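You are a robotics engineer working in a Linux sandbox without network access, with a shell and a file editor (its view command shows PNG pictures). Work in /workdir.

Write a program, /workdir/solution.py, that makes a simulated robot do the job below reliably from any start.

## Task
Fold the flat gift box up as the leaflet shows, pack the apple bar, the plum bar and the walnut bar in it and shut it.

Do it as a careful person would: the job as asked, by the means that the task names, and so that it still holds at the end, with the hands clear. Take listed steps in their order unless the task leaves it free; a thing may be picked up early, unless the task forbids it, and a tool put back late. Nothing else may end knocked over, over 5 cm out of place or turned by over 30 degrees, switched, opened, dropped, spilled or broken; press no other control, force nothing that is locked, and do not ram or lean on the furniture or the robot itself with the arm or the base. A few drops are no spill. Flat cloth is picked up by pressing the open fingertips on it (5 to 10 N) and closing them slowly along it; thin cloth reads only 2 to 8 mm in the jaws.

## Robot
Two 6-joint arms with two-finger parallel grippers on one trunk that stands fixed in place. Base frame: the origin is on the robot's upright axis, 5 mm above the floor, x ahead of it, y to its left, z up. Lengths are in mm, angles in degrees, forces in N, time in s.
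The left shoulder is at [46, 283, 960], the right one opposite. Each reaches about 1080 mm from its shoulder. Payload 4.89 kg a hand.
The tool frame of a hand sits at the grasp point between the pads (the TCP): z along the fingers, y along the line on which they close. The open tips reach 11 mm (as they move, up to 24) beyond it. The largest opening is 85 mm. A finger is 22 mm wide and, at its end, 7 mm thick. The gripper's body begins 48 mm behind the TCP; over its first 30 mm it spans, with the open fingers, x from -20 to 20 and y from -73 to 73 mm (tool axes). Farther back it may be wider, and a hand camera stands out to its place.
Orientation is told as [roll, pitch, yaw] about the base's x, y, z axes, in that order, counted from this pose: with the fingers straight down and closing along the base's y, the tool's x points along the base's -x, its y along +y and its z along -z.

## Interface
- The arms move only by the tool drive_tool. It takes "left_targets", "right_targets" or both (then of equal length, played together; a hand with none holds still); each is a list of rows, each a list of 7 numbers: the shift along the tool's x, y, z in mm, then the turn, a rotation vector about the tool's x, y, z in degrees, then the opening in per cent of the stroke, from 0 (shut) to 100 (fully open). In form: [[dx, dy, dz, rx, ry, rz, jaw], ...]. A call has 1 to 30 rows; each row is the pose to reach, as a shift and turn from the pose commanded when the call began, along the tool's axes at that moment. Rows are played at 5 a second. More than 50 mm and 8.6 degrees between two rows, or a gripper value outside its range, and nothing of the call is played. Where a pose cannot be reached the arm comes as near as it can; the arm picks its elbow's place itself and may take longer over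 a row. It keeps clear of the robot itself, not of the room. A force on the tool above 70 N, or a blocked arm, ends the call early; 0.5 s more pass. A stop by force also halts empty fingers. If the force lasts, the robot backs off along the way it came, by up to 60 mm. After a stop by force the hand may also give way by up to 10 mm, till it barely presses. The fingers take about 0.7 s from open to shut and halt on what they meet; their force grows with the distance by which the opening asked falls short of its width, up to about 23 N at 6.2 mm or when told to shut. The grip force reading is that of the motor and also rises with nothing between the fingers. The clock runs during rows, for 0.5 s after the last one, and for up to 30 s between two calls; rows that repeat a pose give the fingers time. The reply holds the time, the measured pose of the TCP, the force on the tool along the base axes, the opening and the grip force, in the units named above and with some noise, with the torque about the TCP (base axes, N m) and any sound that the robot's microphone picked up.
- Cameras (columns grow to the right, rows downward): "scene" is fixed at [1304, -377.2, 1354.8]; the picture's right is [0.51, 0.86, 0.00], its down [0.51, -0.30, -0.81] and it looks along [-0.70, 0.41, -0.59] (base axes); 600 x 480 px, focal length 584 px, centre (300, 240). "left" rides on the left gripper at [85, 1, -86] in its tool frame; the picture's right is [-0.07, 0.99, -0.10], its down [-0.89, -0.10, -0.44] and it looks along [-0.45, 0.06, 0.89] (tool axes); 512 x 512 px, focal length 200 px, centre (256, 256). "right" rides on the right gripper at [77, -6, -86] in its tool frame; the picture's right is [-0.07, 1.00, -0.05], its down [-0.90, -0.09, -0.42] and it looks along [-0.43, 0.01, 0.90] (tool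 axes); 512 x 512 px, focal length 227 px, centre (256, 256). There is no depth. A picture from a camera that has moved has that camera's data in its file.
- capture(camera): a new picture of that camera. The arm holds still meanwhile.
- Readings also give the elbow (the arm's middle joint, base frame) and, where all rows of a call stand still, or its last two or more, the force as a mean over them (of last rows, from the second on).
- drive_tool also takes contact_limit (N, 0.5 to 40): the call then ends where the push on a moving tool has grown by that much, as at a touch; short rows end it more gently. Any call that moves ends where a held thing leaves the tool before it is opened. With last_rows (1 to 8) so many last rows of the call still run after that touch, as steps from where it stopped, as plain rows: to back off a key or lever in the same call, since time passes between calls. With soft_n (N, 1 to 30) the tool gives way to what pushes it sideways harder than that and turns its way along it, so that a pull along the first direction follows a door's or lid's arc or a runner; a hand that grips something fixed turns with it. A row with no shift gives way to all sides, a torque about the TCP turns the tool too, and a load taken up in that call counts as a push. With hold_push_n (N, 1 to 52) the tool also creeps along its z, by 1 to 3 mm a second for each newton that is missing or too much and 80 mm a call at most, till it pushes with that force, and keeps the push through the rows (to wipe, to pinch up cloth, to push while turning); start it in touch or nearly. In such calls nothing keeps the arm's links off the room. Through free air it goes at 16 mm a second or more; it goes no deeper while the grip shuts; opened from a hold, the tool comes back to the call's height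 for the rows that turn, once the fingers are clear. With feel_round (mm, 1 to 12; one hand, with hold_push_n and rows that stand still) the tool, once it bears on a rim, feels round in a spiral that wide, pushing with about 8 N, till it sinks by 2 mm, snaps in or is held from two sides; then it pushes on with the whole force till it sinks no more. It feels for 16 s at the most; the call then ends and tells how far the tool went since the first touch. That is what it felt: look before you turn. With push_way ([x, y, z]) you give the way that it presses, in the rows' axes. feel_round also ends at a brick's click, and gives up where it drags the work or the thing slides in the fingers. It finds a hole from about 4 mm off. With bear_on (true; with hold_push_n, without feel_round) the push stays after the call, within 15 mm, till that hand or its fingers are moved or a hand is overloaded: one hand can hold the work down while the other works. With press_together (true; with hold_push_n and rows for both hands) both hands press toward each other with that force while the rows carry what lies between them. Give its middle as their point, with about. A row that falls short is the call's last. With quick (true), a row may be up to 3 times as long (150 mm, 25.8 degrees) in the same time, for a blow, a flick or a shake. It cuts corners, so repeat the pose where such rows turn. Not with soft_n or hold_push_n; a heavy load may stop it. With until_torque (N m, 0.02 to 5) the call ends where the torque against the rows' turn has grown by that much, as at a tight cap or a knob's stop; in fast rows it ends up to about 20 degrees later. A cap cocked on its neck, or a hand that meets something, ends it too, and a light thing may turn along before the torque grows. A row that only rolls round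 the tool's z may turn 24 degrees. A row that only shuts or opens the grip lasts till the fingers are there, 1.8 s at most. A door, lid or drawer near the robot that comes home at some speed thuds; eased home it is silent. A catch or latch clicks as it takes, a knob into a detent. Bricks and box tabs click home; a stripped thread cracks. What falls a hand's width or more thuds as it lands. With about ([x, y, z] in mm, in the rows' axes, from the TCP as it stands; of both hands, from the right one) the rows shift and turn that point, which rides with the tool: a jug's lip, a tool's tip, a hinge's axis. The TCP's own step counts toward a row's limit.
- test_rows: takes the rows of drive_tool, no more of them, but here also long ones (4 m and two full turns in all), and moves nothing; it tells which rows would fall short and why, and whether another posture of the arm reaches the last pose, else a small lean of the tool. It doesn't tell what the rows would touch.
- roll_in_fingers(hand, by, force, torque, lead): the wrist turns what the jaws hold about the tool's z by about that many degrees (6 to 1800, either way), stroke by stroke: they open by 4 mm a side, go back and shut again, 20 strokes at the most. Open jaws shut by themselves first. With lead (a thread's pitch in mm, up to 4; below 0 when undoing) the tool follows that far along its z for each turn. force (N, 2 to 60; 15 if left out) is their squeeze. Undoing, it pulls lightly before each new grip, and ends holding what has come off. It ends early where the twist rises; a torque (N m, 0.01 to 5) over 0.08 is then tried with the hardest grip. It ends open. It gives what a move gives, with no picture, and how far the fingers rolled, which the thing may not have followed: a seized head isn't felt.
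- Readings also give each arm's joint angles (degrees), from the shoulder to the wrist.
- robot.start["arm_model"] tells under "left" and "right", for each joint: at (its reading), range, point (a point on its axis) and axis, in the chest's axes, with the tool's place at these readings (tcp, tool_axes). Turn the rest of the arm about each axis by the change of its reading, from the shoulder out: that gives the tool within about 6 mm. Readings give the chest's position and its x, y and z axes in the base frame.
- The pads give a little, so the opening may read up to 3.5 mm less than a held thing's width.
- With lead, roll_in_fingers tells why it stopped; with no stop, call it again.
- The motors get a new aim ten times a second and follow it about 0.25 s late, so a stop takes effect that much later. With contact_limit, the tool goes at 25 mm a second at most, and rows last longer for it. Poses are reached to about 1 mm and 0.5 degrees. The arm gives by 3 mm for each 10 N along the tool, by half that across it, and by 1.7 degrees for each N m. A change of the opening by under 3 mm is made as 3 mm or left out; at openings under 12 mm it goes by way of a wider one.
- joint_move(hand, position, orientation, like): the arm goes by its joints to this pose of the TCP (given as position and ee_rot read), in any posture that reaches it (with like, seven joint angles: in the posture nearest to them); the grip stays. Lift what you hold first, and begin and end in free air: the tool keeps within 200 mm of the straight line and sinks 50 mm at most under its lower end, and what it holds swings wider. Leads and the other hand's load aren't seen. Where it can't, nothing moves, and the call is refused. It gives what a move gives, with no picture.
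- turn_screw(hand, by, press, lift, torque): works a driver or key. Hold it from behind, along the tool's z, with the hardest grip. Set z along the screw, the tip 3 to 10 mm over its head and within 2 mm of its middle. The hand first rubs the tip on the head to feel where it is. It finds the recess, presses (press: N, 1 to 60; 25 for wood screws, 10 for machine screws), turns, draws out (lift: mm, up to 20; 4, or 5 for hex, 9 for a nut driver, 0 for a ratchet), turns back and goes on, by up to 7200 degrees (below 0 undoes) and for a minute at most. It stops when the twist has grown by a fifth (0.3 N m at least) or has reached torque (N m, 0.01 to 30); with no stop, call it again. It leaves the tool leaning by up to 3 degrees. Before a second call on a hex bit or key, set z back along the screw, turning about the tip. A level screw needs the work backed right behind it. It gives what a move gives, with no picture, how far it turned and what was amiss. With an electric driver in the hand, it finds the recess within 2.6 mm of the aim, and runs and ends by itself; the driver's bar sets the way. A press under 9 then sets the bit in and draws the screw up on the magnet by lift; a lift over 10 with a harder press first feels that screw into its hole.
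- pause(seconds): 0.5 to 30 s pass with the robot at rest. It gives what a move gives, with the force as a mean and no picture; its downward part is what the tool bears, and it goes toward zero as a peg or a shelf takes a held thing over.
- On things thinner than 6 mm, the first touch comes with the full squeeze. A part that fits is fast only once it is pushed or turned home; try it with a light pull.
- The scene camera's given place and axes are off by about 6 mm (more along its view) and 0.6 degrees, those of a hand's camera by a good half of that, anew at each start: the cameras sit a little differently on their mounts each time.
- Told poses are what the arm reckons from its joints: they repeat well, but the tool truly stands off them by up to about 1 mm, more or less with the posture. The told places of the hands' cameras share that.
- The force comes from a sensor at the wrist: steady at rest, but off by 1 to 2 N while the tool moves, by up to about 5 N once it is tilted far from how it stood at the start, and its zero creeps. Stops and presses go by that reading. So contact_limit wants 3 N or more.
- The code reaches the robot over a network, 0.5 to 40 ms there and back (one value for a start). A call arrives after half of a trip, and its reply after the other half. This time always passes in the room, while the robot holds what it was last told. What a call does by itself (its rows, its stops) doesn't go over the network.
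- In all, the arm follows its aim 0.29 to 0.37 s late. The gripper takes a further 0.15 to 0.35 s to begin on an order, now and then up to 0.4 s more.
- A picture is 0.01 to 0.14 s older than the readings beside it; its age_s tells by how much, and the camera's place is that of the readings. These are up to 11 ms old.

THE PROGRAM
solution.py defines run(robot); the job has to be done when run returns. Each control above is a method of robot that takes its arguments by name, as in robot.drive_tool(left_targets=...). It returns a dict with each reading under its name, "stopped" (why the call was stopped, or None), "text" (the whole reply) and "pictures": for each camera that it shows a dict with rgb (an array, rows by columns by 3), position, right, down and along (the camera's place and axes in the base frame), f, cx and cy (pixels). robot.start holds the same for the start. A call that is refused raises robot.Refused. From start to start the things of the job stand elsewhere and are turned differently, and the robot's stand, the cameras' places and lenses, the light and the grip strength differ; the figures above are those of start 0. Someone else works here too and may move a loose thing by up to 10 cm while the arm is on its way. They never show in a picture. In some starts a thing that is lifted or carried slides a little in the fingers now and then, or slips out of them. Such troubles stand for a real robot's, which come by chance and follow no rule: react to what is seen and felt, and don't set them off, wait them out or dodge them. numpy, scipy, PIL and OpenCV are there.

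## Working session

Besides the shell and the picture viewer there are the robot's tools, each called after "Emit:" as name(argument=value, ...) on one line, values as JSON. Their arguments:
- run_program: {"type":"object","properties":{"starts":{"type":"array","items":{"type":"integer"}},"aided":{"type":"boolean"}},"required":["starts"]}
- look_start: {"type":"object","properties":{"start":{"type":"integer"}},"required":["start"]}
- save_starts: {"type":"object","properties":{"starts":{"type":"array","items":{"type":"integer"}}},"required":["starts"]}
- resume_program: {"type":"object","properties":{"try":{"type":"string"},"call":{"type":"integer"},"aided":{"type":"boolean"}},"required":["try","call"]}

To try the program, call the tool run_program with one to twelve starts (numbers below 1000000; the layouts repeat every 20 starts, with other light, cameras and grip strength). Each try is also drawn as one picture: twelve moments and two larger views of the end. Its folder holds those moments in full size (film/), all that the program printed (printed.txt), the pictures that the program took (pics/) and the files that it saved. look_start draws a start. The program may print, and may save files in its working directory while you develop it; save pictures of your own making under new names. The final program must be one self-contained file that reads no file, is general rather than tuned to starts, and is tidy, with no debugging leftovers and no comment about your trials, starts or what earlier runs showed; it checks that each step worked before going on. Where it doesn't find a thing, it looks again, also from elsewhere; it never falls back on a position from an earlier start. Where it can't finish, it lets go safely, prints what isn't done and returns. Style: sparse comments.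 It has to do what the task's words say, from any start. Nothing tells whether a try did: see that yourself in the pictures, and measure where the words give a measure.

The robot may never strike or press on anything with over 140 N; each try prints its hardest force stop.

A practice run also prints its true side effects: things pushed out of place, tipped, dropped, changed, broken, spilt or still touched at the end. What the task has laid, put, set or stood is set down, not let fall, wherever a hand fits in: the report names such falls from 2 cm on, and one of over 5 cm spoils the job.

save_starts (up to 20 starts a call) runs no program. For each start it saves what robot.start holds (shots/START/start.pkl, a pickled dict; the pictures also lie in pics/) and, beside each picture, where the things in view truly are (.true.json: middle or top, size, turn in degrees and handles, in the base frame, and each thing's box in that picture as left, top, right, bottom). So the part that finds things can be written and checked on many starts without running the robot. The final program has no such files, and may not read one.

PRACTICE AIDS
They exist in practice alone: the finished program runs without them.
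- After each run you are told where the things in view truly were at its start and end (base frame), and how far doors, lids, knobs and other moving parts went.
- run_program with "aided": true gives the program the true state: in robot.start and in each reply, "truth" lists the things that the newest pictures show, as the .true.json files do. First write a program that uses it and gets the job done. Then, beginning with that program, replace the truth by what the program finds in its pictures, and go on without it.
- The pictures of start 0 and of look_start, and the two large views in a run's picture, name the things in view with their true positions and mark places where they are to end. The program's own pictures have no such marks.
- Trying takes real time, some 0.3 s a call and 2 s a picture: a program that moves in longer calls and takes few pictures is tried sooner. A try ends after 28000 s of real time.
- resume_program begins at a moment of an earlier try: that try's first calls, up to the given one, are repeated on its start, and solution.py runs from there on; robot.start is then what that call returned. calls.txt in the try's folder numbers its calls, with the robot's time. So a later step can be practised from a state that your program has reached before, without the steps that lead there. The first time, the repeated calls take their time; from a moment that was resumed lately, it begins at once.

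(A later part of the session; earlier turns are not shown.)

View /tmp/s0.png

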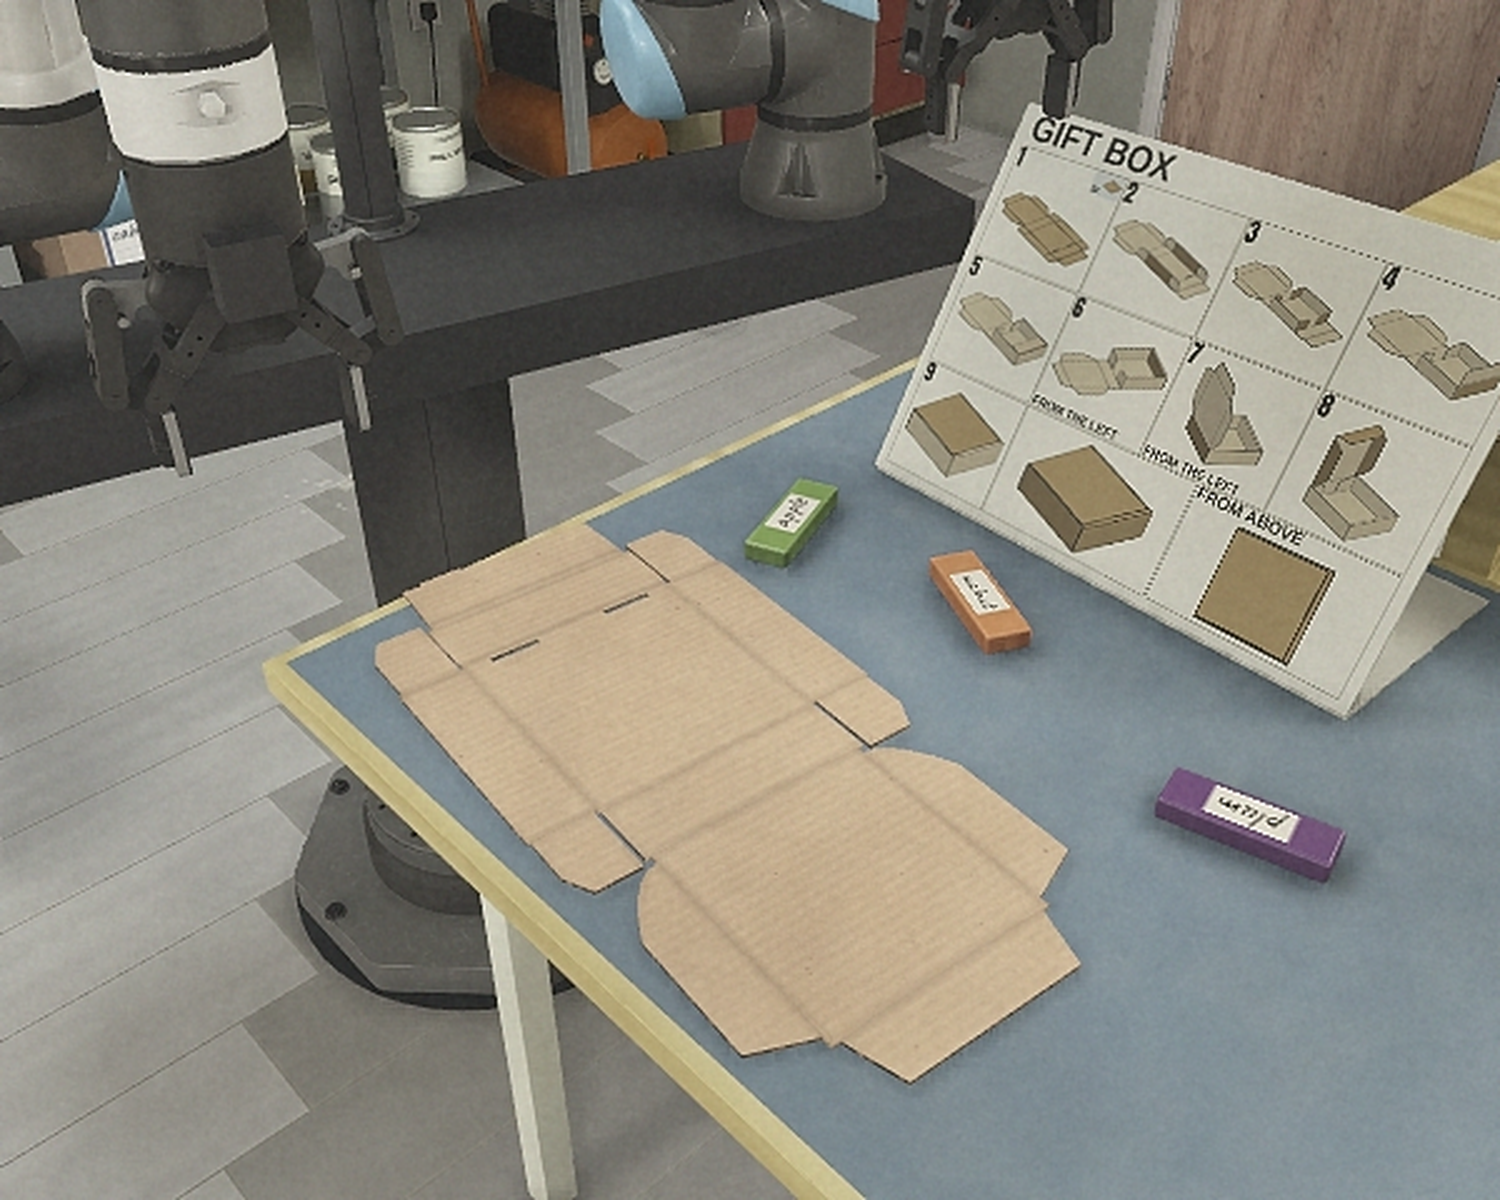

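View /tmp/m0.png

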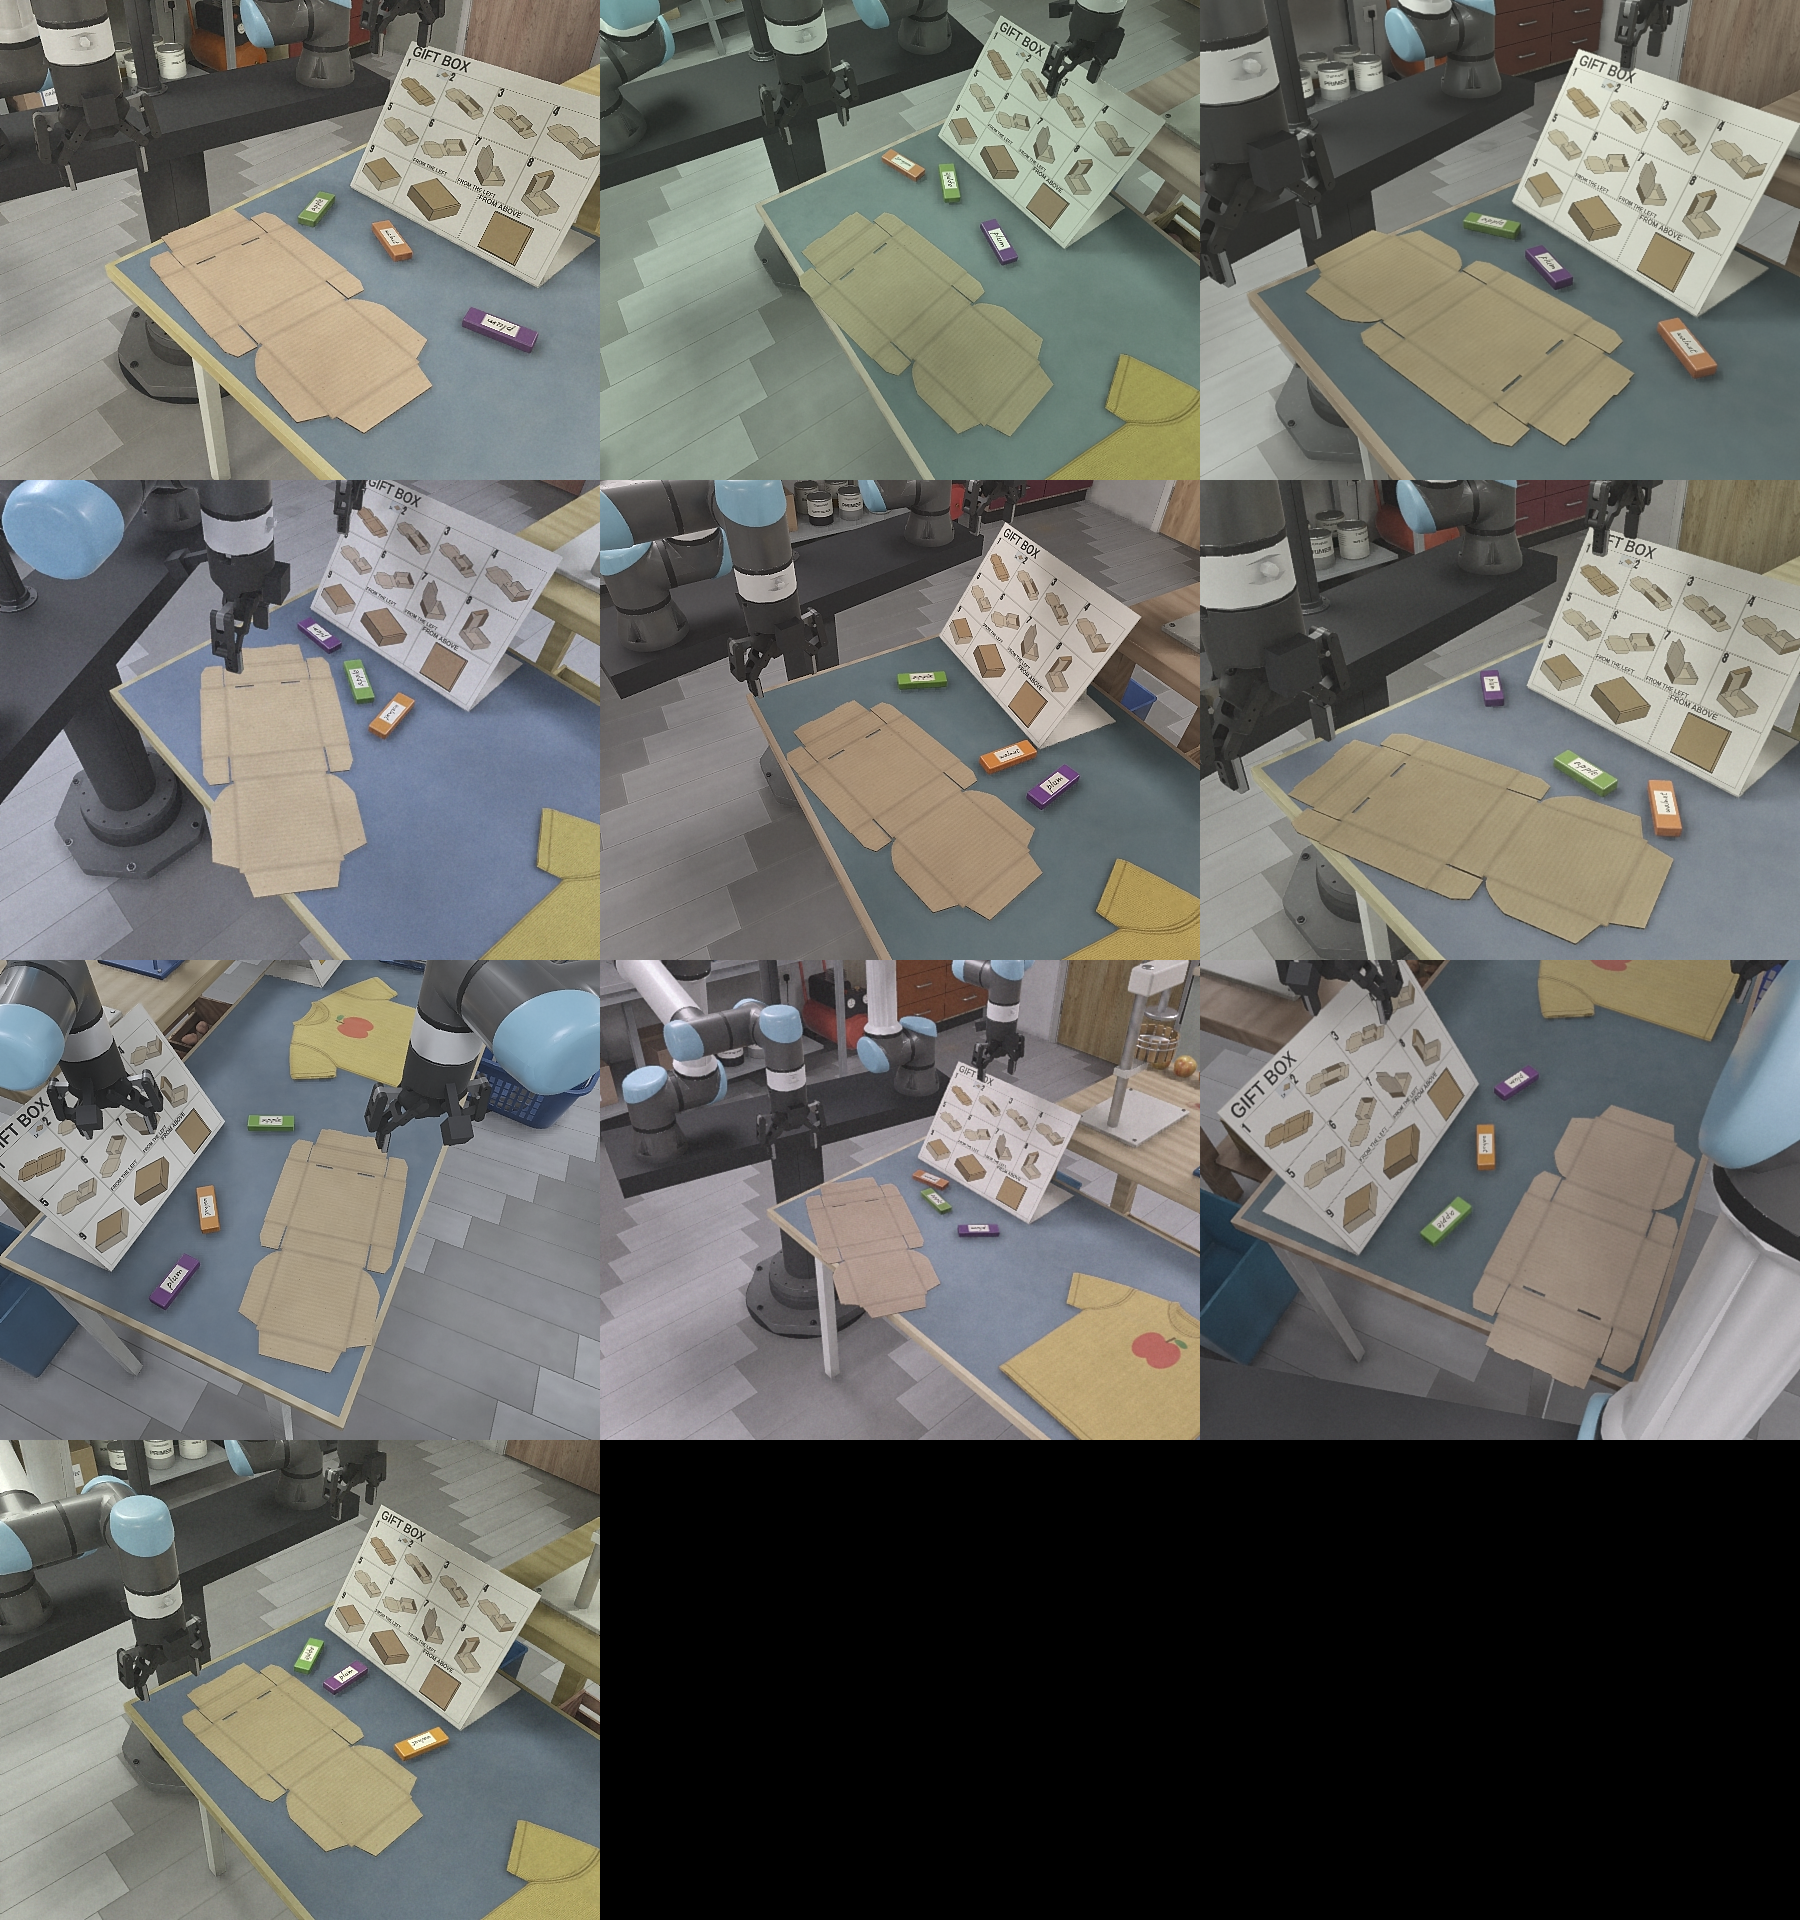

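View /tmp/m1.png

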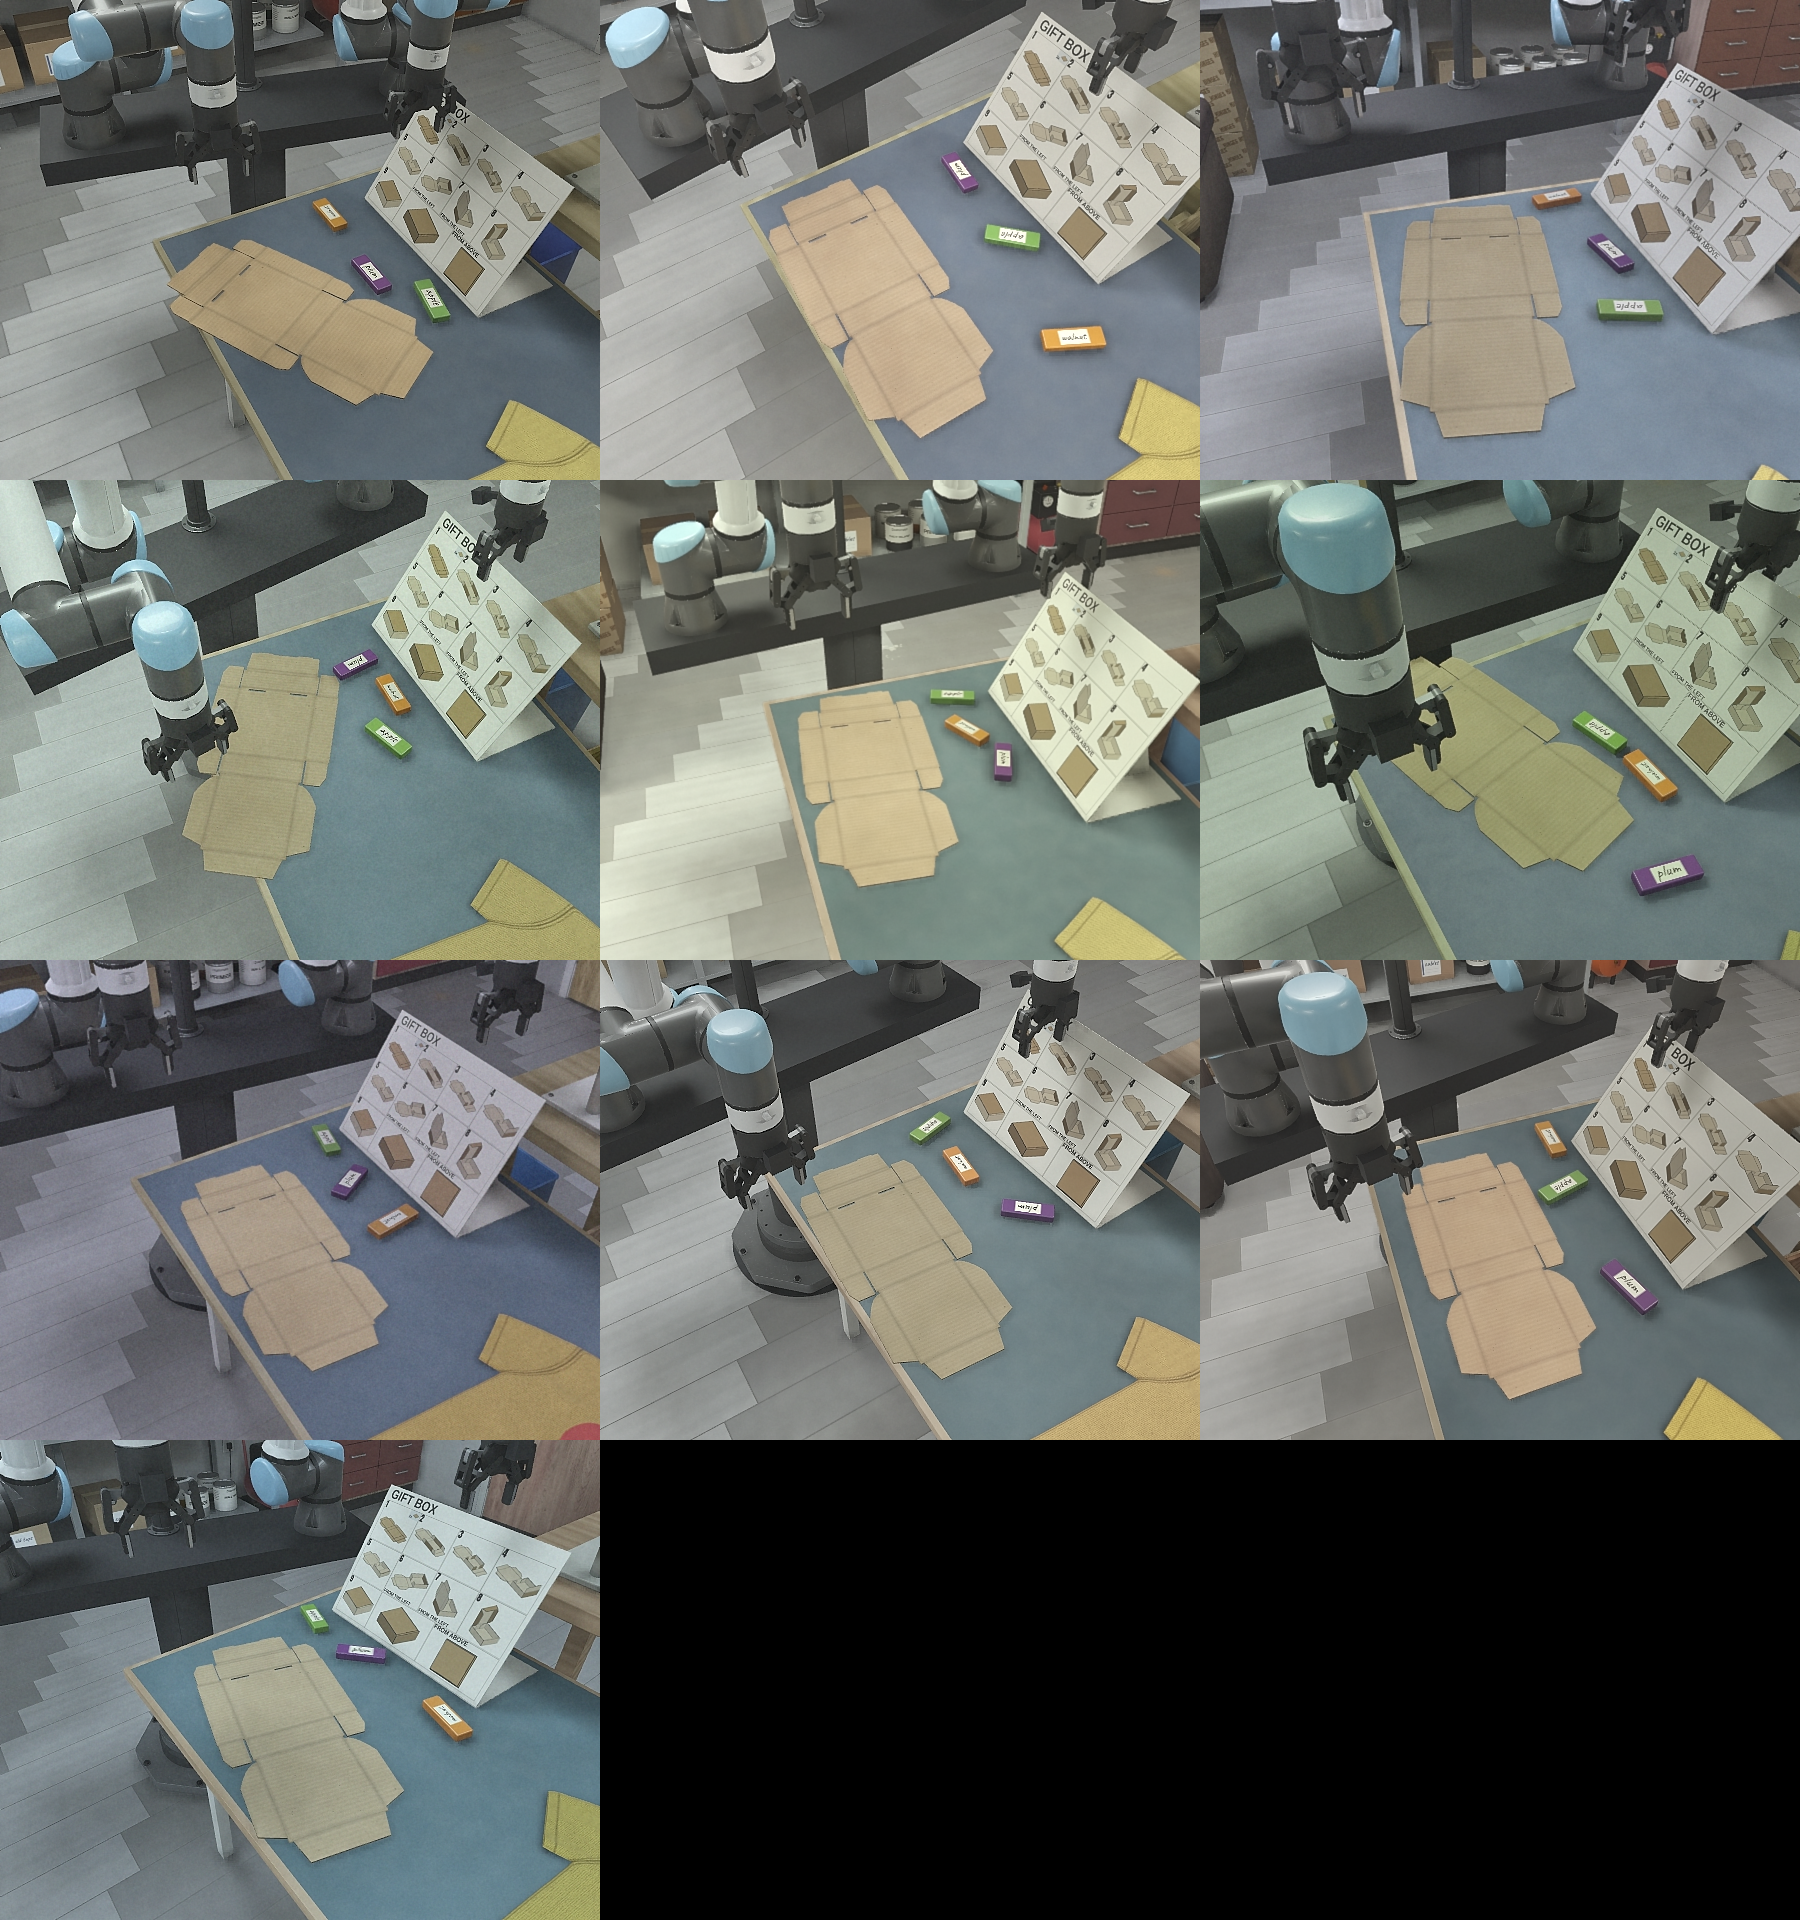

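```bash
cd /workdir && python3 - <<'E'
import json, numpy as np, collections
acc=collections.defaultdict(list)
for i in range(20):
    T={}
    for c in ['scene','left','right']:
        for t in json.load(open(f'/workdir/shots/{i}/pics/000_{c}.true.json'))['things']: T[t['name']]=t
    b=T['flat gift box']; c=np.array(b['centre']); a=np.radians(b['yaw'])
    R=np.array([[np.cos(a),-np.sin(a),0],[np.sin(a),np.cos(a),0],[0,0,1]])
    for n,t in T.items():
        if 'moves' in t:
            acc[n].append(np.r_[(np.array(t['centre'])-c)@R,(np.array(t['pivot'])-c)@R,np.array(t['axis'])@R,(np.array(t.get('handles',[c])[0])-c)@R,t['now'],t['shut_open']])
np.set_printoptions(precision=1,suppress=True,linewidth=200)
for n,v in acc.items():
    v=np.array(v); print(n,len(v)); print('   ',v.mean(0)); print('   ',v.std(0))
import pickle
for i in range(20):
    d=pickle.load(open(f'shots/{i}/start.pkl','rb'))
    print(i,d['left_position'],d['left_ee_rot'],d['right_position'],d['right_ee_rot'],d['pictures']['scene']['position'],d['pictures']['scene']['f'],d['pictures']['left']['f'],d['pictures']['right']['f'], d['chest position'])
E
```

```text
flat gift box right side 20
    [105.7   0.3   0.   81.6   0.1   0.    0.   -1.    0.    0.    0.    0.    0.   90.    0. ]
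    [0.4 0.5 0.  0.4 0.4 0.  0.  0.  0.  0.  0.  0.  0.  0.  0. ]
flat gift box right front ear 14
    [ 105.7 -112.3    0.   106.3  -83.     0.    -1.    -0.     0.   101.6 -135.1    0.     0.    90.     0. ]
    [0.5 0.6 0.  0.4 0.6 0.  0.  0.  0.  0.6 0.5 0.  0.  0.  0. ]
flat gift box right back ear 20
    [105.5 110.5   0.  106.2  83.4   0.    1.    0.    0.  101.2 130.9   0.    0.   90.    0. ]
    [0.6 0.6 0.  0.6 0.5 0.  0.  0.  0.  0.9 0.5 0.  0.  0.  0. ]
flat gift box front wall 15
    [   0.3 -110.8    0.     0.3  -86.7    0.    -1.    -0.     0.     0.     0.     0.     0.    90.     0. ]
    [0.6 0.5 0.  0.4 0.5 0.  0.  0.  0.  0.  0.  0.  0.  0.  0. ]
flat gift box wall top 15
    [   0.3 -138.1    0.     0.2 -134.5    0.    -1.    -0.     0.     0.     0.     0.     0.    90.     0. ]
    [0.8 0.4 0.  0.8 0.4 0.  0.  0.  0.  0.  0.  0.  0.  0.  0. ]
flat gift box inner wall 12
    [   0.2 -165.1    0.     0.3 -141.4    0.    -1.     0.     0.     0.4 -180.7    0.     0.    90.     0. ]
    [0.8 0.3 0.  0.9 0.4 0.  0.  0.  0.  1.  0.5 0.  0.  0.  0. ]
flat gift box back wall 20
    [ -0.2 110.9   0.    0.1  86.7   0.    1.    0.    0.    0.    0.    0.    0.   90.    0. ]
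    [0.6 0.4 0.  0.5 0.5 0.  0.  0.  0.  0.  0.  0.  0.  0.  0. ]
flat gift box right lid wing 15
    [ 95.7 219.6   0.   77.1 216.6   0.   -0.   -1.    0.  109.1 230.4   0.    0.   90.    0. ]
    [1.2 0.6 0.  1.2 0.3 0.  0.  0.  0.  1.2 0.6 0.  0.  0.  0. ]
flat gift box left side 15
    [-105.5   -0.     0.   -81.5    0.1    0.     0.     1.     0.     0.     0.     0.     0.    90.     0. ]
    [0.3 0.9 0.  0.4 0.6 0.  0.  0.  0.  0.  0.  0.  0.  0.  0. ]
flat gift box left front ear 15
    [-105.3 -112.4    0.  -106.   -83.3    0.    -1.     0.     0.   -95.5 -135.1    0.     0.    90.     0. ]
    [0.7 0.6 0.  0.6 0.7 0.  0.  0.  0.  0.8 0.6 0.  0.  0.  0. ]
flat gift box left back ear 13
    [-105.5  110.1    0.  -106.2   83.     0.     1.     0.     0.   -95.8  130.8    0.     0.    90.     0. ]
    [0.7 0.7 0.  0.6 0.8 0.  0.  0.  0.  0.8 0.8 0.  0.  0.  0. ]
flat gift box left lid wing 8
    [ -95.3  219.8    0.   -76.7  216.7    0.     0.     1.     0.  -108.7  230.8    0.     0.    90.     0. ]
    [0.9 0.6 0.  0.9 0.6 0.  0.  0.  0.  1.  0.6 0.  0.  0.  0. ]
flat gift box lid 10
    [ -0.2 216.3   0.   -0.2 134.6   0.    1.    0.    0.    0.    0.    0.    0.   90.    0. ]
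    [1.2 0.3 0.  0.6 0.4 0.  0.  0.  0.  0.  0.  0.  0.  0.  0. ]
flat gift box lid flap 6
    [  0.2 317.4   0.   -0.1 297.9   0.    1.   -0.    0.    0.2 329.7   0.    0.   90.    0. ]
    [1.1 0.4 0.  1.3 0.4 0.  0.  0.  0.  1.4 0.4 0.  0.  0.  0. ]
0 [572.4, 233.1, 1053.6] [0.0, 0.0, 0.0] [604.1, -258.9, 980.4] [0.0, 0.0, 0.0] [1304.  -377.2 1354.8] 584.3 200.4 226.8 [0.1, 0.0, 960.0]
1 [631.4, 396.7, 1027.2] [0.0, 0.0, 0.0] [556.9, -68.4, 1054.8] [0.1, 0.1, 0.2] [1139.  -222.2 1563.3] 480.7 194.2 219.8 [0.1, -0.1, 960.1]
2 [621.1, 159.5, 1051.3] [0.0, -0.1, 0.0] [577.3, -492.9, 1027.2] [-0.1, 0.0, 0.1] [1018.9 -732.7 1345. ] 615.2 238.7 241.4 [-0.1, -0.0, 960.1]
3 [554.8, 226.5, 990.3] [0.0, 0.0, 0.0] [528.8, -186.2, 1018.2] [0.0, 0.0, 0.0] [ 758.6 -666.  1481. ] 527.4 218.6 240.5 [0.0, 0.0, 960.1]
4 [539.7, 151.1, 1071.0] [0.0, 0.0, 0.0] [620.5, -364.1, 991.5] [0.0, 0.0, 0.1] [1214.5 -617.5 1500.7] 527.5 203.0 240.0 [-0.2, -0.1, 960.0]
5 [552.7, 93.1, 1049.8] [0.0, 0.0, 0.0] [561.2, -503.0, 1026.5] [0.0, -0.1, 0.0] [ 990.  -746.5 1365.9] 656.7 197.3 215.0 [0.1, -0.0, 959.8]
6 [655.2, 217.8, 1009.8] [0.0, 0.0, 0.0] [524.4, -196.8, 1063.8] [-0.1, 0.1, 0.0] [ 106.4   15.7 1544.6] 487.1 226.7 224.3 [0.1, -0.2, 960.0]
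7 [539.1, 372.1, 1055.2] [0.0, -0.1, 0.0] [624.7, -219.2, 1051.3] [0.0, 0.0, 0.1] [1773.  -610.3 1791.1] 659.4 220.9 218.9 [0.0, 0.0, 959.8]
8 [546.2, 126.2, 1088.0] [0.0, 0.0, -0.1] [682.6, -417.6, 1074.8] [0.0, 0.0, 0.0] [  -8.3 -158.7 1563.9] 569.8 234.8 201.2 [0.0, 0.0, 960.0]
9 [544.4, 133.6, 1074.9] [0.0, 0.0, 0.0] [667.3, -379.3, 1002.7] [0.0, 0.0, -0.1] [1363.4 -718.9 1717.7] 659.4 226.8 213.4 [-0.1, 0.1, 960.0]
10 [511.7, 228.7, 969.4] [0.0, 0.0, 0.0] [602.7, -195.1, 1006.0] [0.1, 0.0, 0.0] [1565.2 -336.5 1690.4] 659.4 222.8 208.9 [-0.0, 0.1, 959.9]
11 [675.9, 149.4, 1003.1] [0.0, -0.1, 0.1] [489.6, -394.9, 1027.1] [0.0, 0.1, 0.1] [1018.8 -580.3 1572. ] 525.0 242.9 194.4 [0.0, -0.1, 960.0]
12 [553.7, 89.0, 1050.4] [0.0, 0.0, 0.0] [552.9, -444.9, 1034.9] [-0.1, 0.0, 0.2] [1303.2 -514.2 1341.5] 538.9 199.4 207.9 [-0.1, -0.1, 959.9]
13 [658.2, 250.7, 1041.6] [0.0, -0.1, 0.0] [671.5, -399.7, 974.9] [0.0, 0.0, 0.0] [1255.1 -590.9 1839. ] 659.4 235.3 210.5 [0.0, 0.1, 960.1]
14 [633.6, 226.1, 1003.5] [0.0, 0.0, 0.0] [643.4, -276.8, 1061.4] [0.0, 0.1, 0.0] [1572.  -544.  1562.3] 659.4 200.7 221.0 [-0.0, 0.0, 960.1]
15 [548.1, 344.2, 979.6] [0.0, 0.1, 0.1] [637.9, -246.2, 999.7] [0.0, 0.0, 0.0] [1032.4 -322.7 1488.8] 585.1 222.3 194.4 [0.1, 0.1, 959.9]
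16 [658.3, 421.1, 1037.3] [-0.1, -0.1, 0.0] [564.6, -257.1, 1068.1] [0.0, 0.0, 0.0] [1557.6 -418.2 1630.4] 659.4 191.7 233.3 [0.0, -0.1, 960.1]
17 [614.0, 303.3, 974.8] [-0.1, 0.0, 0.0] [646.9, -305.0, 976.5] [0.0, 0.0, 0.0] [1339.5 -538.8 1724.2] 659.4 191.5 213.1 [-0.2, 0.1, 959.9]
18 [579.9, 251.0, 990.6] [0.0, 0.0, 0.0] [597.1, -367.0, 983.4] [0.0, 0.0, 0.0] [1059.8 -474.6 1485. ] 488.7 193.0 203.2 [0.0, 0.1, 960.1]
19 [634.6, 473.2, 1048.6] [0.0, 0.0, 0.0] [551.6, -98.1, 1033.4] [0.0, 0.0, 0.0] [1321.1 -195.  1365.8] 500.1 218.4 216.4 [0.1, -0.1, 960.1]
```

```bash
mkdir -p /workdir/dev && cd /workdir && cat > dev/lib.py <<'E'
import numpy as np, cv2, pickle
from scipy.spatial.transform import Rotation as Rot
np.set_printoptions(precision=1, suppress=True, linewidth=200)
R0 = np.diag([-1., 1., -1.])
def rot(ax, deg):
    ax = np.array({'x':(1,0,0),'y':(0,1,0),'z':(0,0,1)}[ax] if isinstance(ax,str) else ax, float)
    return Rot.from_rotvec(ax/np.linalg.norm(ax)*np.radians(deg)).as_matrix()
def V(*a): return np.array(a, float)
class Bot:
    def __init__(s, robot):
        s.r = robot; s.last = robot.start
        s.cmd = {}; s.jaw = {}
        for h in ('left','right'):
            s.cmd[h] = s.meas(h); s.jaw[h] = min(85., s.last[h+'_finger_gap'])
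            if s.jaw[h] < 1: s.jaw[h] = 0
    def meas(s, h):
        return (np.array(s.last[h+'_position'], float), Rot.from_euler('xyz', s.last[h+'_ee_rot'], degrees=True).as_matrix() @ R0)
    def force(s, h): return np.array(s.last[h+'_wrist_force'])
    def move(s, left=None, right=None, step=30, turn=7, tag='', **kw):
        """each: list of (p, R, jaw_mm); equal lengths"""
        W = {h: w for h, w in (('left', left), ('right', right)) if w}
        n = max(len(w) for w in W.values())
        cur = {h: (*s.cmd[h], s.jaw[h]) for h in W}
        rows = {h: [] for h in W}
        for i in range(n):
            nxt = {}
            for h in W:
                w = W[h][min(i, len(W[h])-1)]
                nxt[h] = tuple(cur[h][k] if (k >= len(w) or w[k] is None) else w[k] for k in range(3))
            rv = {h: Rot.from_matrix(cur[h][1].T @ nxt[h][1]).as_rotvec() for h in W}
            k = max(1, int(np.ceil(max(max(np.linalg.norm(nxt[h][0]-cur[h][0])/step, np.degrees(np.linalg.norm(rv[h]))/turn) for h in W)-1e-6)))
            for j in range(1, k+1):
                t = j/k
                for h in W:
                    rows[h].append((cur[h][0]*(1-t)+nxt[h][0]*t, cur[h][1] @ Rot.from_rotvec(rv[h]*t).as_matrix(), cur[h][2]*(1-t)+nxt[h][2]*t))
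            cur = nxt
        N = len(next(iter(rows.values())))
        for a in range(0, N, 30):
            args = {}
            for h in W:
                p0, Rc = s.cmd[h]
                args[h+'_targets'] = [[float(x) for x in (*(Rc.T @ (p-p0)), *Rot.from_matrix(Rc.T @ R).as_rotvec(degrees=True), np.clip(j/0.85, 0, 100))] for p, R, j in rows[h][a:a+30]]
            s.last = s.r.drive_tool(**args, **kw)
            for h in W:
                p, R, j = rows[h][a:a+30][-1]
                s.cmd[h] = (p, R); s.jaw[h] = j
                m = s.meas(h)
                print(f"[{tag}] t={s.last['time_s']:.1f} {h[0]} p={m[0]} err={m[0]-p} rerr={Rot.from_matrix(m[1]@R.T).as_rotvec(degrees=True)} F={s.force(h)} gap={s.last[h+'_finger_gap']} gf={s.last[h+'_grasp_force']}")
                if s.last['stopped'] or 'hold_push_n' in kw or 'soft_n' in kw: s.cmd[h] = m
            extra = [l for l in s.last['text'].split('\n') if not l.startswith(('left_','right_','time_s','chest'))]
            if extra: print('    ', extra)
            if s.last['stopped']:
                print('    STOPPED', s.last['stopped']); break
        return s.last
    def cap(s, cam):
        r = s.r.capture(camera=cam)
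        s.truth = r.get('truth')
        return r['pictures'][cam]
E
cat > dev/e1.py <<'E'
def run(robot):
    b = Bot(robot)
    print(robot.start.get('truth'))
    # leaflet: centre 653,361,868 yaw 11
    Rz = rot('z', 11)
    c = V(653, 361, 868)
    n = Rz @ V(0, -0.85, 0.53)
    ex = Rz @ V(1,0,0); up = np.cross(n, ex)
    Rt = rot('z', 11+90) @ rot('y', -32) @ R0
    print(Rt)
    b.move(right=[(V(640,-300,1050), R0)])
    b.move(left=[(V(600,150,1080), R0)])
    b.move(left=[(V(600,130,1080), Rt)])
    for u, v in [(-110,60),(0,60),(110,60),(110,-10),(0,-10),(-110,-10)]:
        cam = c + ex*u + up*(v-40) + n*210
        b.move(left=[(cam - Rt @ V(85,0,-86), Rt)])
        b.cap('left')
    b.cap('scene')
    b.move(left=[(V(600,150,1100), Rt),(V(572,260,1100), R0)])
    for p in [(560,-80,860),(700,-60,860),(880,-40,860),(750,-60,1000)]:
        b.move(right=[(V(*p), rot('z',7)@rot('y',20)@R0)])
        b.cap('right')
    print(b.truth)
    print(b.last['text'])
E
cat > dev/mk.sh <<'E'
#!/bin/bash
cd /workdir/dev; cat "$@" > /workdir/solution.py
E
chmod +x dev/mk.sh; dev/mk.sh lib.py e1.py
```

```text
(no output)
```

Emit:
run_program(starts=[0], aided=true)

```text
start 0: the program ran to its end; ended at 30 s after 25 calls; force stops 0; side effects: none; picture: runs/002_start0/film.png
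truly, at the start (base frame, mm): flat gift box middle [617.0, -68.0, 737.0], turned -83.0 degrees; apple bar middle [508.0, 120.0, 743.0], turned 124.0 degrees; flat gift box inside top [618.0, -68.0, 738.0], turned -83.0 degrees; plum bar middle [918.0, 180.0, 743.0], turned -153.0 degrees; walnut bar middle [662.0, 180.0, 743.0], turned -14.0 degrees; flat gift box right side middle [629.0, -173.0, 737.0], turned to 0.0 degrees (shut 90.0, open 0.0); flat gift box right front ear middle [517.0, -186.0, 737.0], turned to -0.0 degrees (shut 90.0, open 0.0); leaflet middle [653.0, 361.0, 868.0], turned 11.0 degrees; flat gift box right back ear middle [738.0, -160.0, 737.0], turned to 0.0 degrees (shut 90.0, open 0.0); flat gift box front wall middle [507.0, -81.0, 737.0], turned to -0.0 degrees (shut 90.0, open 0.0); flat gift box wall top middle [480.0, -84.0, 737.0], turned to -0.0 degrees (shut 90.0, open 0.0); flat gift box inner wall middle [453.0, -87.0, 737.0], turned to 0.0 degrees (shut 90.0, open 0.0); flat gift box back wall middle [727.0, -55.0, 737.0], turned to -0.0 degrees (shut 90.0, open 0.0); flat gift box right lid wing middle [846.0, -138.0, 737.0], turned to 0.0 degrees (shut 90.0, open 0.0); flat gift box left side middle [605.0, 37.0, 737.0], turned to 0.0 degrees (shut 90.0, open 0.0); flat gift box left front ear middle [493.0, 24.0, 737.0], turned to -0.0 degrees (shut 90.0, open 0.0)
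truly, at the end (base frame, mm): flat gift box middle [617.0, -68.0, 737.0], turned -83.0 degrees; apple bar middle [508.0, 120.0, 743.0], turned 124.0 degrees; flat gift box inside top [618.0, -68.0, 738.0], turned -83.0 degrees; plum bar middle [918.0, 180.0, 743.0], turned -153.0 degrees; walnut bar middle [662.0, 180.0, 743.0], turned -14.0 degrees; flat gift box back wall middle [727.0, -55.0, 737.0], turned to -0.0 degrees (shut 90.0, open 0.0); flat gift box right side middle [629.0, -173.0, 737.0], turned to 0.0 degrees (shut 90.0, open 0.0); flat gift box right back ear middle [738.0, -160.0, 737.0], turned to 0.0 degrees (shut 90.0, open 0.0); flat gift box left side middle [605.0, 37.0, 737.0], turned to 0.0 degrees (shut 90.0, open 0.0); flat gift box left back ear middle [714.0, 49.0, 737.0], turned to 0.0 degrees (shut 90.0, open 0.0); flat gift box front wall middle [507.0, -81.0, 737.0], turned to -0.0 degrees (shut 90.0, open 0.0); flat gift box lid middle [832.0, -43.0, 737.0], turned to 0.0 degrees (shut 90.0, open 0.0); leaflet middle [653.0, 361.0, 868.0], turned 11.0 degrees; flat gift box right lid wing middle [846.0, -138.0, 737.0], turned to 0.0 degrees (shut 90.0, open 0.0); flat gift box wall top middle [480.0, -84.0, 737.0], turned to -0.0 degrees (shut 90.0, open 0.0); flat gift box right front ear middle [517.0, -186.0, 737.0], turned to -0.0 degrees (shut 90.0, open 0.0)
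truly, parts that move: flat gift box right side turns from 90 (shut) to 0 (open) degrees: 0 at the start, 0 to 0 on the way, 0 at the end; flat gift box right front ear turns from 90 (shut) to 0 (open) degrees: -0 at the start, -0 to -0 on the way, -0 at the end; flat gift box right back ear turns from 90 (shut) to 0 (open) degrees: 0 at the start, 0 to 0 on the way, 0 at the end; flat gift box front wall turns from 90 (shut) to 0 (open) degrees: -0 at the start, -0 to -0 on the way, -0 at the end; flat gift box wall top turns from 90 (shut) to 0 (open) degrees: -0 at the start, -0 to -0 on the way, -0 at the end; flat gift box inner wall turns from 90 (shut) to 0 (open) degrees: 0 at the start, 0 to 0 on the way, 0 at the end; flat gift box back wall turns from 90 (shut) to 0 (open) degrees: -0 at the start, -0 to -0 on the way, -0 at the end; flat gift box right lid wing turns from 90 (shut) to 0 (open) degrees: 0 at the start, 0 to 0 on the way, 0 at the end
centre': [738.0, -160.0, 737.0], 'handles': [[758.0, -154.0, 737.0]], 'moves': 'turns', 'axis': [0.11, -0.99, 0.0], 'pivot': [712.0, -164.0, 737.0], 'now': 0.0, 'shut_open': [90.0, 0.0]}, {'name': 'flat gift box left side', 'centre': [605.0, 37.0, 737.0], 'moves': 'turns', 'axis': [0.99, 0.11, 0.0], 'pivot': [607.0, 13.0, 737.0], 'now': 0.0, 'shut_open': [90.0, 0.0]}, {'name': 'flat gift box left back ear', 'centre': [714.0, 49.0, 737.0], 'handles': [[736.0, 42.0, 737.0]], 'moves': 'turns', 'axis': [0.11, -0.99, 0.0], 'pivot': [687.0, 47.0, 737.0], 'now': 0.0, 'shut_open': [90.0, 0.0]}, {'name': 'flat gift box front wall', 'centre': [507.0, -81.0, 737.0], 'moves': 'turns', 'axis': [-0.11, 0.99, 0.0], 'pivot': [531.0, -78.0, 737.0], 'now': -0.0, 'shut_open': [90.0, 0.0]}, {'name': 'flat gift box lid', 'centre': [832.0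, -43.0, 737.0], 'moves': 'turns', 'axis': [0.11, -0.99, 0.0], 'pivot': [751.0, -53.0, 737.0], 'now': 0.0, 'shut_open': [90.0, 0.0]}, {'name': 'leaflet', 'centre': [653.0, 361.0, 868.0], 'size': [420.0, 193.0, 265.0], 'yaw': 11.0, 'tilt': 0, 'foot_top_z': [735.0, 1001.0]}, {'name': 'flat gift box right lid wing', 'centre': [846.0, -138.0, 737.0], 'handles': [[858.0, -150.0, 737.0]], 'moves': 'turns', 'axis': [-0.99, -0.11, 0.0], 'pivot': [841.0, -120.0, 737.0], 'now': 0.0, 'shut_open': [90.0, 0.0]}, {'name': 'flat gift box wall top', 'centre': [480.0, -84.0, 737.0], 'moves': 'turns', 'axis': [-0.11, 0.99, 0.0], 'pivot': [483.0, -83.0, 737.0], 'now': -0.0, 'shut_open': [90.0, 0.0]}, {'name': 'flat gift box right front ear', 'centre': [517.0, -186.0, 737.0], 'handles': [[494.0, -184.0, 737.0]], 'moves': 'turns', 'axis': [-0.11, 0.99, 0.0], 'pivot': [546.0, -183.0, 737.0], 'now': -0.0, 'shut_open': [90.0, 0.0]}]
time_s: 30.4
left_position: [571.7, 260.2, 1100.6]
left_ee_rot: [0.2, -0.1, 0.2]
left_wrist_force: [-0.3, -0.1, 0.0]
left_ft_torque: [0.03, -0.06, -0.01]
left_finger_gap: 85.2
left_grasp_force: 0.1
left_joint angles: [3.0, 3.9, 0.0, 92.2, 96.2, 90.2, 3.2]
left_elbow: [89.1, 411.0, 1384.1]
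right_position: [670.0, -69.8, 998.6]
right_ee_rot: [0.3, 19.5, 6.9]
right_wrist_force: [0.7, -0.4, -0.1]
right_ft_torque: [0.05, 0.12, -0.01]
right_finger_gap: 85.2
right_grasp_force: 0.1
right_joint angles: [17.5, 41.3, 0.0, 51.7, 73.8, 86.2, 10.0]
right_elbow: [325.0, -329.0, 1279.1]
right joints allow a turn about the tool's z of: [160.0, -180.0]
chest position: [-0.0, 0.0, 960.0]
chest axes: [[1.0, -0.0001, 0.0], [0.0001, 1.0, 0.0], [0.0, 0.0, 1.0]]
```

```bash
cd /workdir/runs/002_start0; ls . pics film; cut -c1-220 printed.txt | head -60; cat calls.txt | cut -c1-200 | head -30
```

```text
.:
calls.txt
film
film.png
pics
printed.txt
solution.py

film:
00_0s.png
01_7s.png
02_7s.png
03_12s.png
04_12s.png
05_16s.png
06_16s.png
07_22s.png
08_22s.png
09_28s.png
10_28s.png
11_30s.png

pics:
000_left.json
000_left.png
000_right.json
000_right.png
000_scene.json
000_scene.png
006_left.json
006_left.png
008_left.json
008_left.png
011_left.json
011_left.png
013_left.json
013_left.png
015_left.json
015_left.png
017_left.json
017_left.png
018_scene.json
018_scene.png
022_right.json
022_right.png
024_right.json
024_right.png
027_right.json
027_right.png
029_right.json
029_right.png
[{'name': 'flat gift box', 'centre': [617.0, -68.0, 737.0], 'size': [163.0, 173.0, 3.0], 'yaw': -83.0, 'tilt': 0, 'foot_top_z': [735.0, 738.0]}, {'name': 'apple bar', 'centre': [508.0, 120.0, 743.0], 'size': [102.0, 35.0
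[[ 0.2 -1.  -0.1]
 [-0.8 -0.2  0.5]
 [-0.5  0.  -0.8]]
[] t=1.3 r p=[ 639.9 -299.8 1050.2] err=[-0.1  0.2  0.2] rerr=[0. 0. 0.] F=[-0.6  0.1  0. ] gap=85.2 gf=0.0
     ["right joints allow a turn about the tool's z of: [170.0, -170.0]"]
[] t=2.9 l p=[ 599.4  149.6 1079.4] err=[-0.6 -0.4 -0.6] rerr=[0.1 0.  0. ] F=[-0.6  0.2  0.2] gap=85.2 gf=0.1
     ["left joints allow a turn about the tool's z of: [180.0, -160.0]"]
[] t=6.6 l p=[ 599.5  130.1 1079.7] err=[-0.5  0.1 -0.3] rerr=[-0.1 -0.2 -0.1] F=[-0.6 -0.5  0. ] gap=85.2 gf=0.0
     ["left joints allow a turn about the tool's z of: [300.0, -40.0]"]
[] t=8.8 l p=[553.9 290.7 968.3] err=[-0.7  0.  -0.1] rerr=[-0.2 -0.1 -0.1] F=[-0.4  0.  -0.2] gap=85.2 gf=0.0
     ["left joints allow a turn about the tool's z of: [290.0, -50.0]"]
[] t=10.4 l p=[662.1 311.8 968.8] err=[-0.5  0.1  0.4] rerr=[-0.1 -0.  -0.1] F=[-0.1 -0.4 -0.3] gap=85.2 gf=0.1
     ["left joints allow a turn about the tool's z of: [280.0, -60.0]"]
[] t=11.9 l p=[770.4 332.8 968.2] err=[-0.2  0.1 -0.2] rerr=[-0.1 -0.  -0.1] F=[-0.5 -0.3 -0.1] gap=85.2 gf=0.1
     ["left joints allow a turn about the tool's z of: [280.0, -60.0]"]
[] t=13.3 l p=[777.4 296.9 909. ] err=[-0.2  0.6  0.1] rerr=[ 0.  0. -0.] F=[-0.3 -0.3 -0.1] gap=85.2 gf=0.2
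     ["left joints allow a turn about the tool's z of: [280.0, -60.0]"]
[] t=14.9 l p=[669.3 275.4 908.9] err=[-0.4  0.1 -0. ] rerr=[-0.1 -0.2 -0.1] F=[ 0.3 -0.2  0.1] gap=85.2 gf=0.1
     ["left joints allow a turn about the tool's z of: [290.0, -50.0]"]
[] t=16.4 l p=[561.4 254.4 909. ] err=[-0.3  0.1  0.1] rerr=[ 0.  -0.2 -0.1] F=[ 0.  -0.8 -0.5] gap=85.2 gf=0.1
     ["left joints allow a turn about the tool's z of: [290.0, -50.0]"]
[] t=21.8 l p=[ 572.1  260.4 1100.4] err=[0.1 0.4 0.4] rerr=[ 0.1 -0.1  0.1] F=[0.  0.7 0.2] gap=85.2 gf=0.1
     ["left joints allow a turn about the tool's z of: [170.0, -170.0]"]
[] t=24.7 r p=[560.  -79.8 859.9] err=[ 0.   0.2 -0.1] rerr=[-0.2 -0.  -0. ] F=[ 0.5 -0.1  0. ] gap=85.2 gf=0.1
     ["right joints allow a turn about the tool's z of: [160.0, -180.0]"]
[] t=26.5 r p=[699.8 -60.  859.6] err=[-0.2  0.  -0.4] rerr=[-0.1 -0.  -0.2] F=[ 0.1  0.  -0.6] gap=85.2 gf=0.0
     ["right joints allow a turn about the tool's z of: [160.0, -180.0]"]
[] t=28.3 r p=[801.2 -49.7 860. ] err=[-78.8  -9.7   0. ] rerr=[ 0.3 -0.5 -0.1] F=[0.1 0.2 0.2] gap=85.2 gf=0.0
     ['right hand out of reach, approached as far as the arm can: row 5 (row 5: joint 3 at its end (1 is at the shoulder); short by 28.0 mm and 0.0 degrees)', "right joints allow a turn about the tool's z of: [160.0, -18
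[] t=30.4 r p=[670.  -69.8 998.6] err=[-80.   -9.8  -1.4] rerr=[ 0.3 -0.5 -0.2] F=[ 0.7 -0.4 -0.1] gap=85.2 gf=0.1
     ["right joints allow a turn about the tool's z of: [160.0, -180.0]"]
[{'name': 'flat gift box', 'centre': [617.0, -68.0, 737.0], 'size': [163.0, 173.0, 3.0], 'yaw': -83.0, 'tilt': 0, 'foot_top_z': [735.0, 738.0]}, {'name': 'apple bar', 'centre': [508.0, 120.0, 743.0], 'size': [102.0, 35.0
time_s: 30.4
left_position: [571.7, 260.2, 1100.6]
left_ee_rot: [0.2, -0.1, 0.2]
left_wrist_force: [-0.3, -0.1, 0.0]
left_ft_torque: [0.03, -0.06, -0.01]
left_finger_gap: 85.2
left_grasp_force: 0.1
left_joint angles: [3.0, 3.9, 0.0, 92.2, 96.2, 90.2, 3.2]
left_elbow: [89.1, 411.0, 1384.1]
right_position: [670.0, -69.8, 998.6]
right_ee_rot: [0.3, 19.5, 6.9]
right_wrist_force: [0.7, -0.4, -0.1]
right_ft_torque: [0.05, 0.12, -0.01]
right_finger_gap: 85.2
right_grasp_force: 0.1
right_joint angles: [17.5, 41.3, 0.0, 51.7, 73.8, 86.2, 10.0]
right_elbow: [325.0, -329.0, 1279.1]
right joints allow a turn about the tool's z of: [160.0, -180.0]
chest position: [-0.0, 0.0, 960.0]
chest axes: [[1.0, -0.0001, 0.0], [0.0001, 1.0, 0.0], [0.0, 0.0, 1.0]]
1 1.3 s drive_tool
2 2.9 s drive_tool
3 6.6 s drive_tool
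4 8.8 s drive_tool
5 8.9 s capture
6 10.4 s drive_tool
7 10.4 s capture
8 11.9 s drive_tool
9 12.0 s capture
10 13.3 s drive_tool
11 13.3 s capture
12 14.9 s drive_tool
13 14.9 s capture
14 16.4 s drive_tool
15 16.5 s capture
16 16.5 s capture
17 21.8 s drive_tool
18 24.7 s drive_tool
19 24.8 s capture
20 26.5 s drive_tool
21 26.5 s capture
22 28.3 s drive_tool
23 28.3 s capture
24 30.4 s drive_tool
25 30.5 s capture
```

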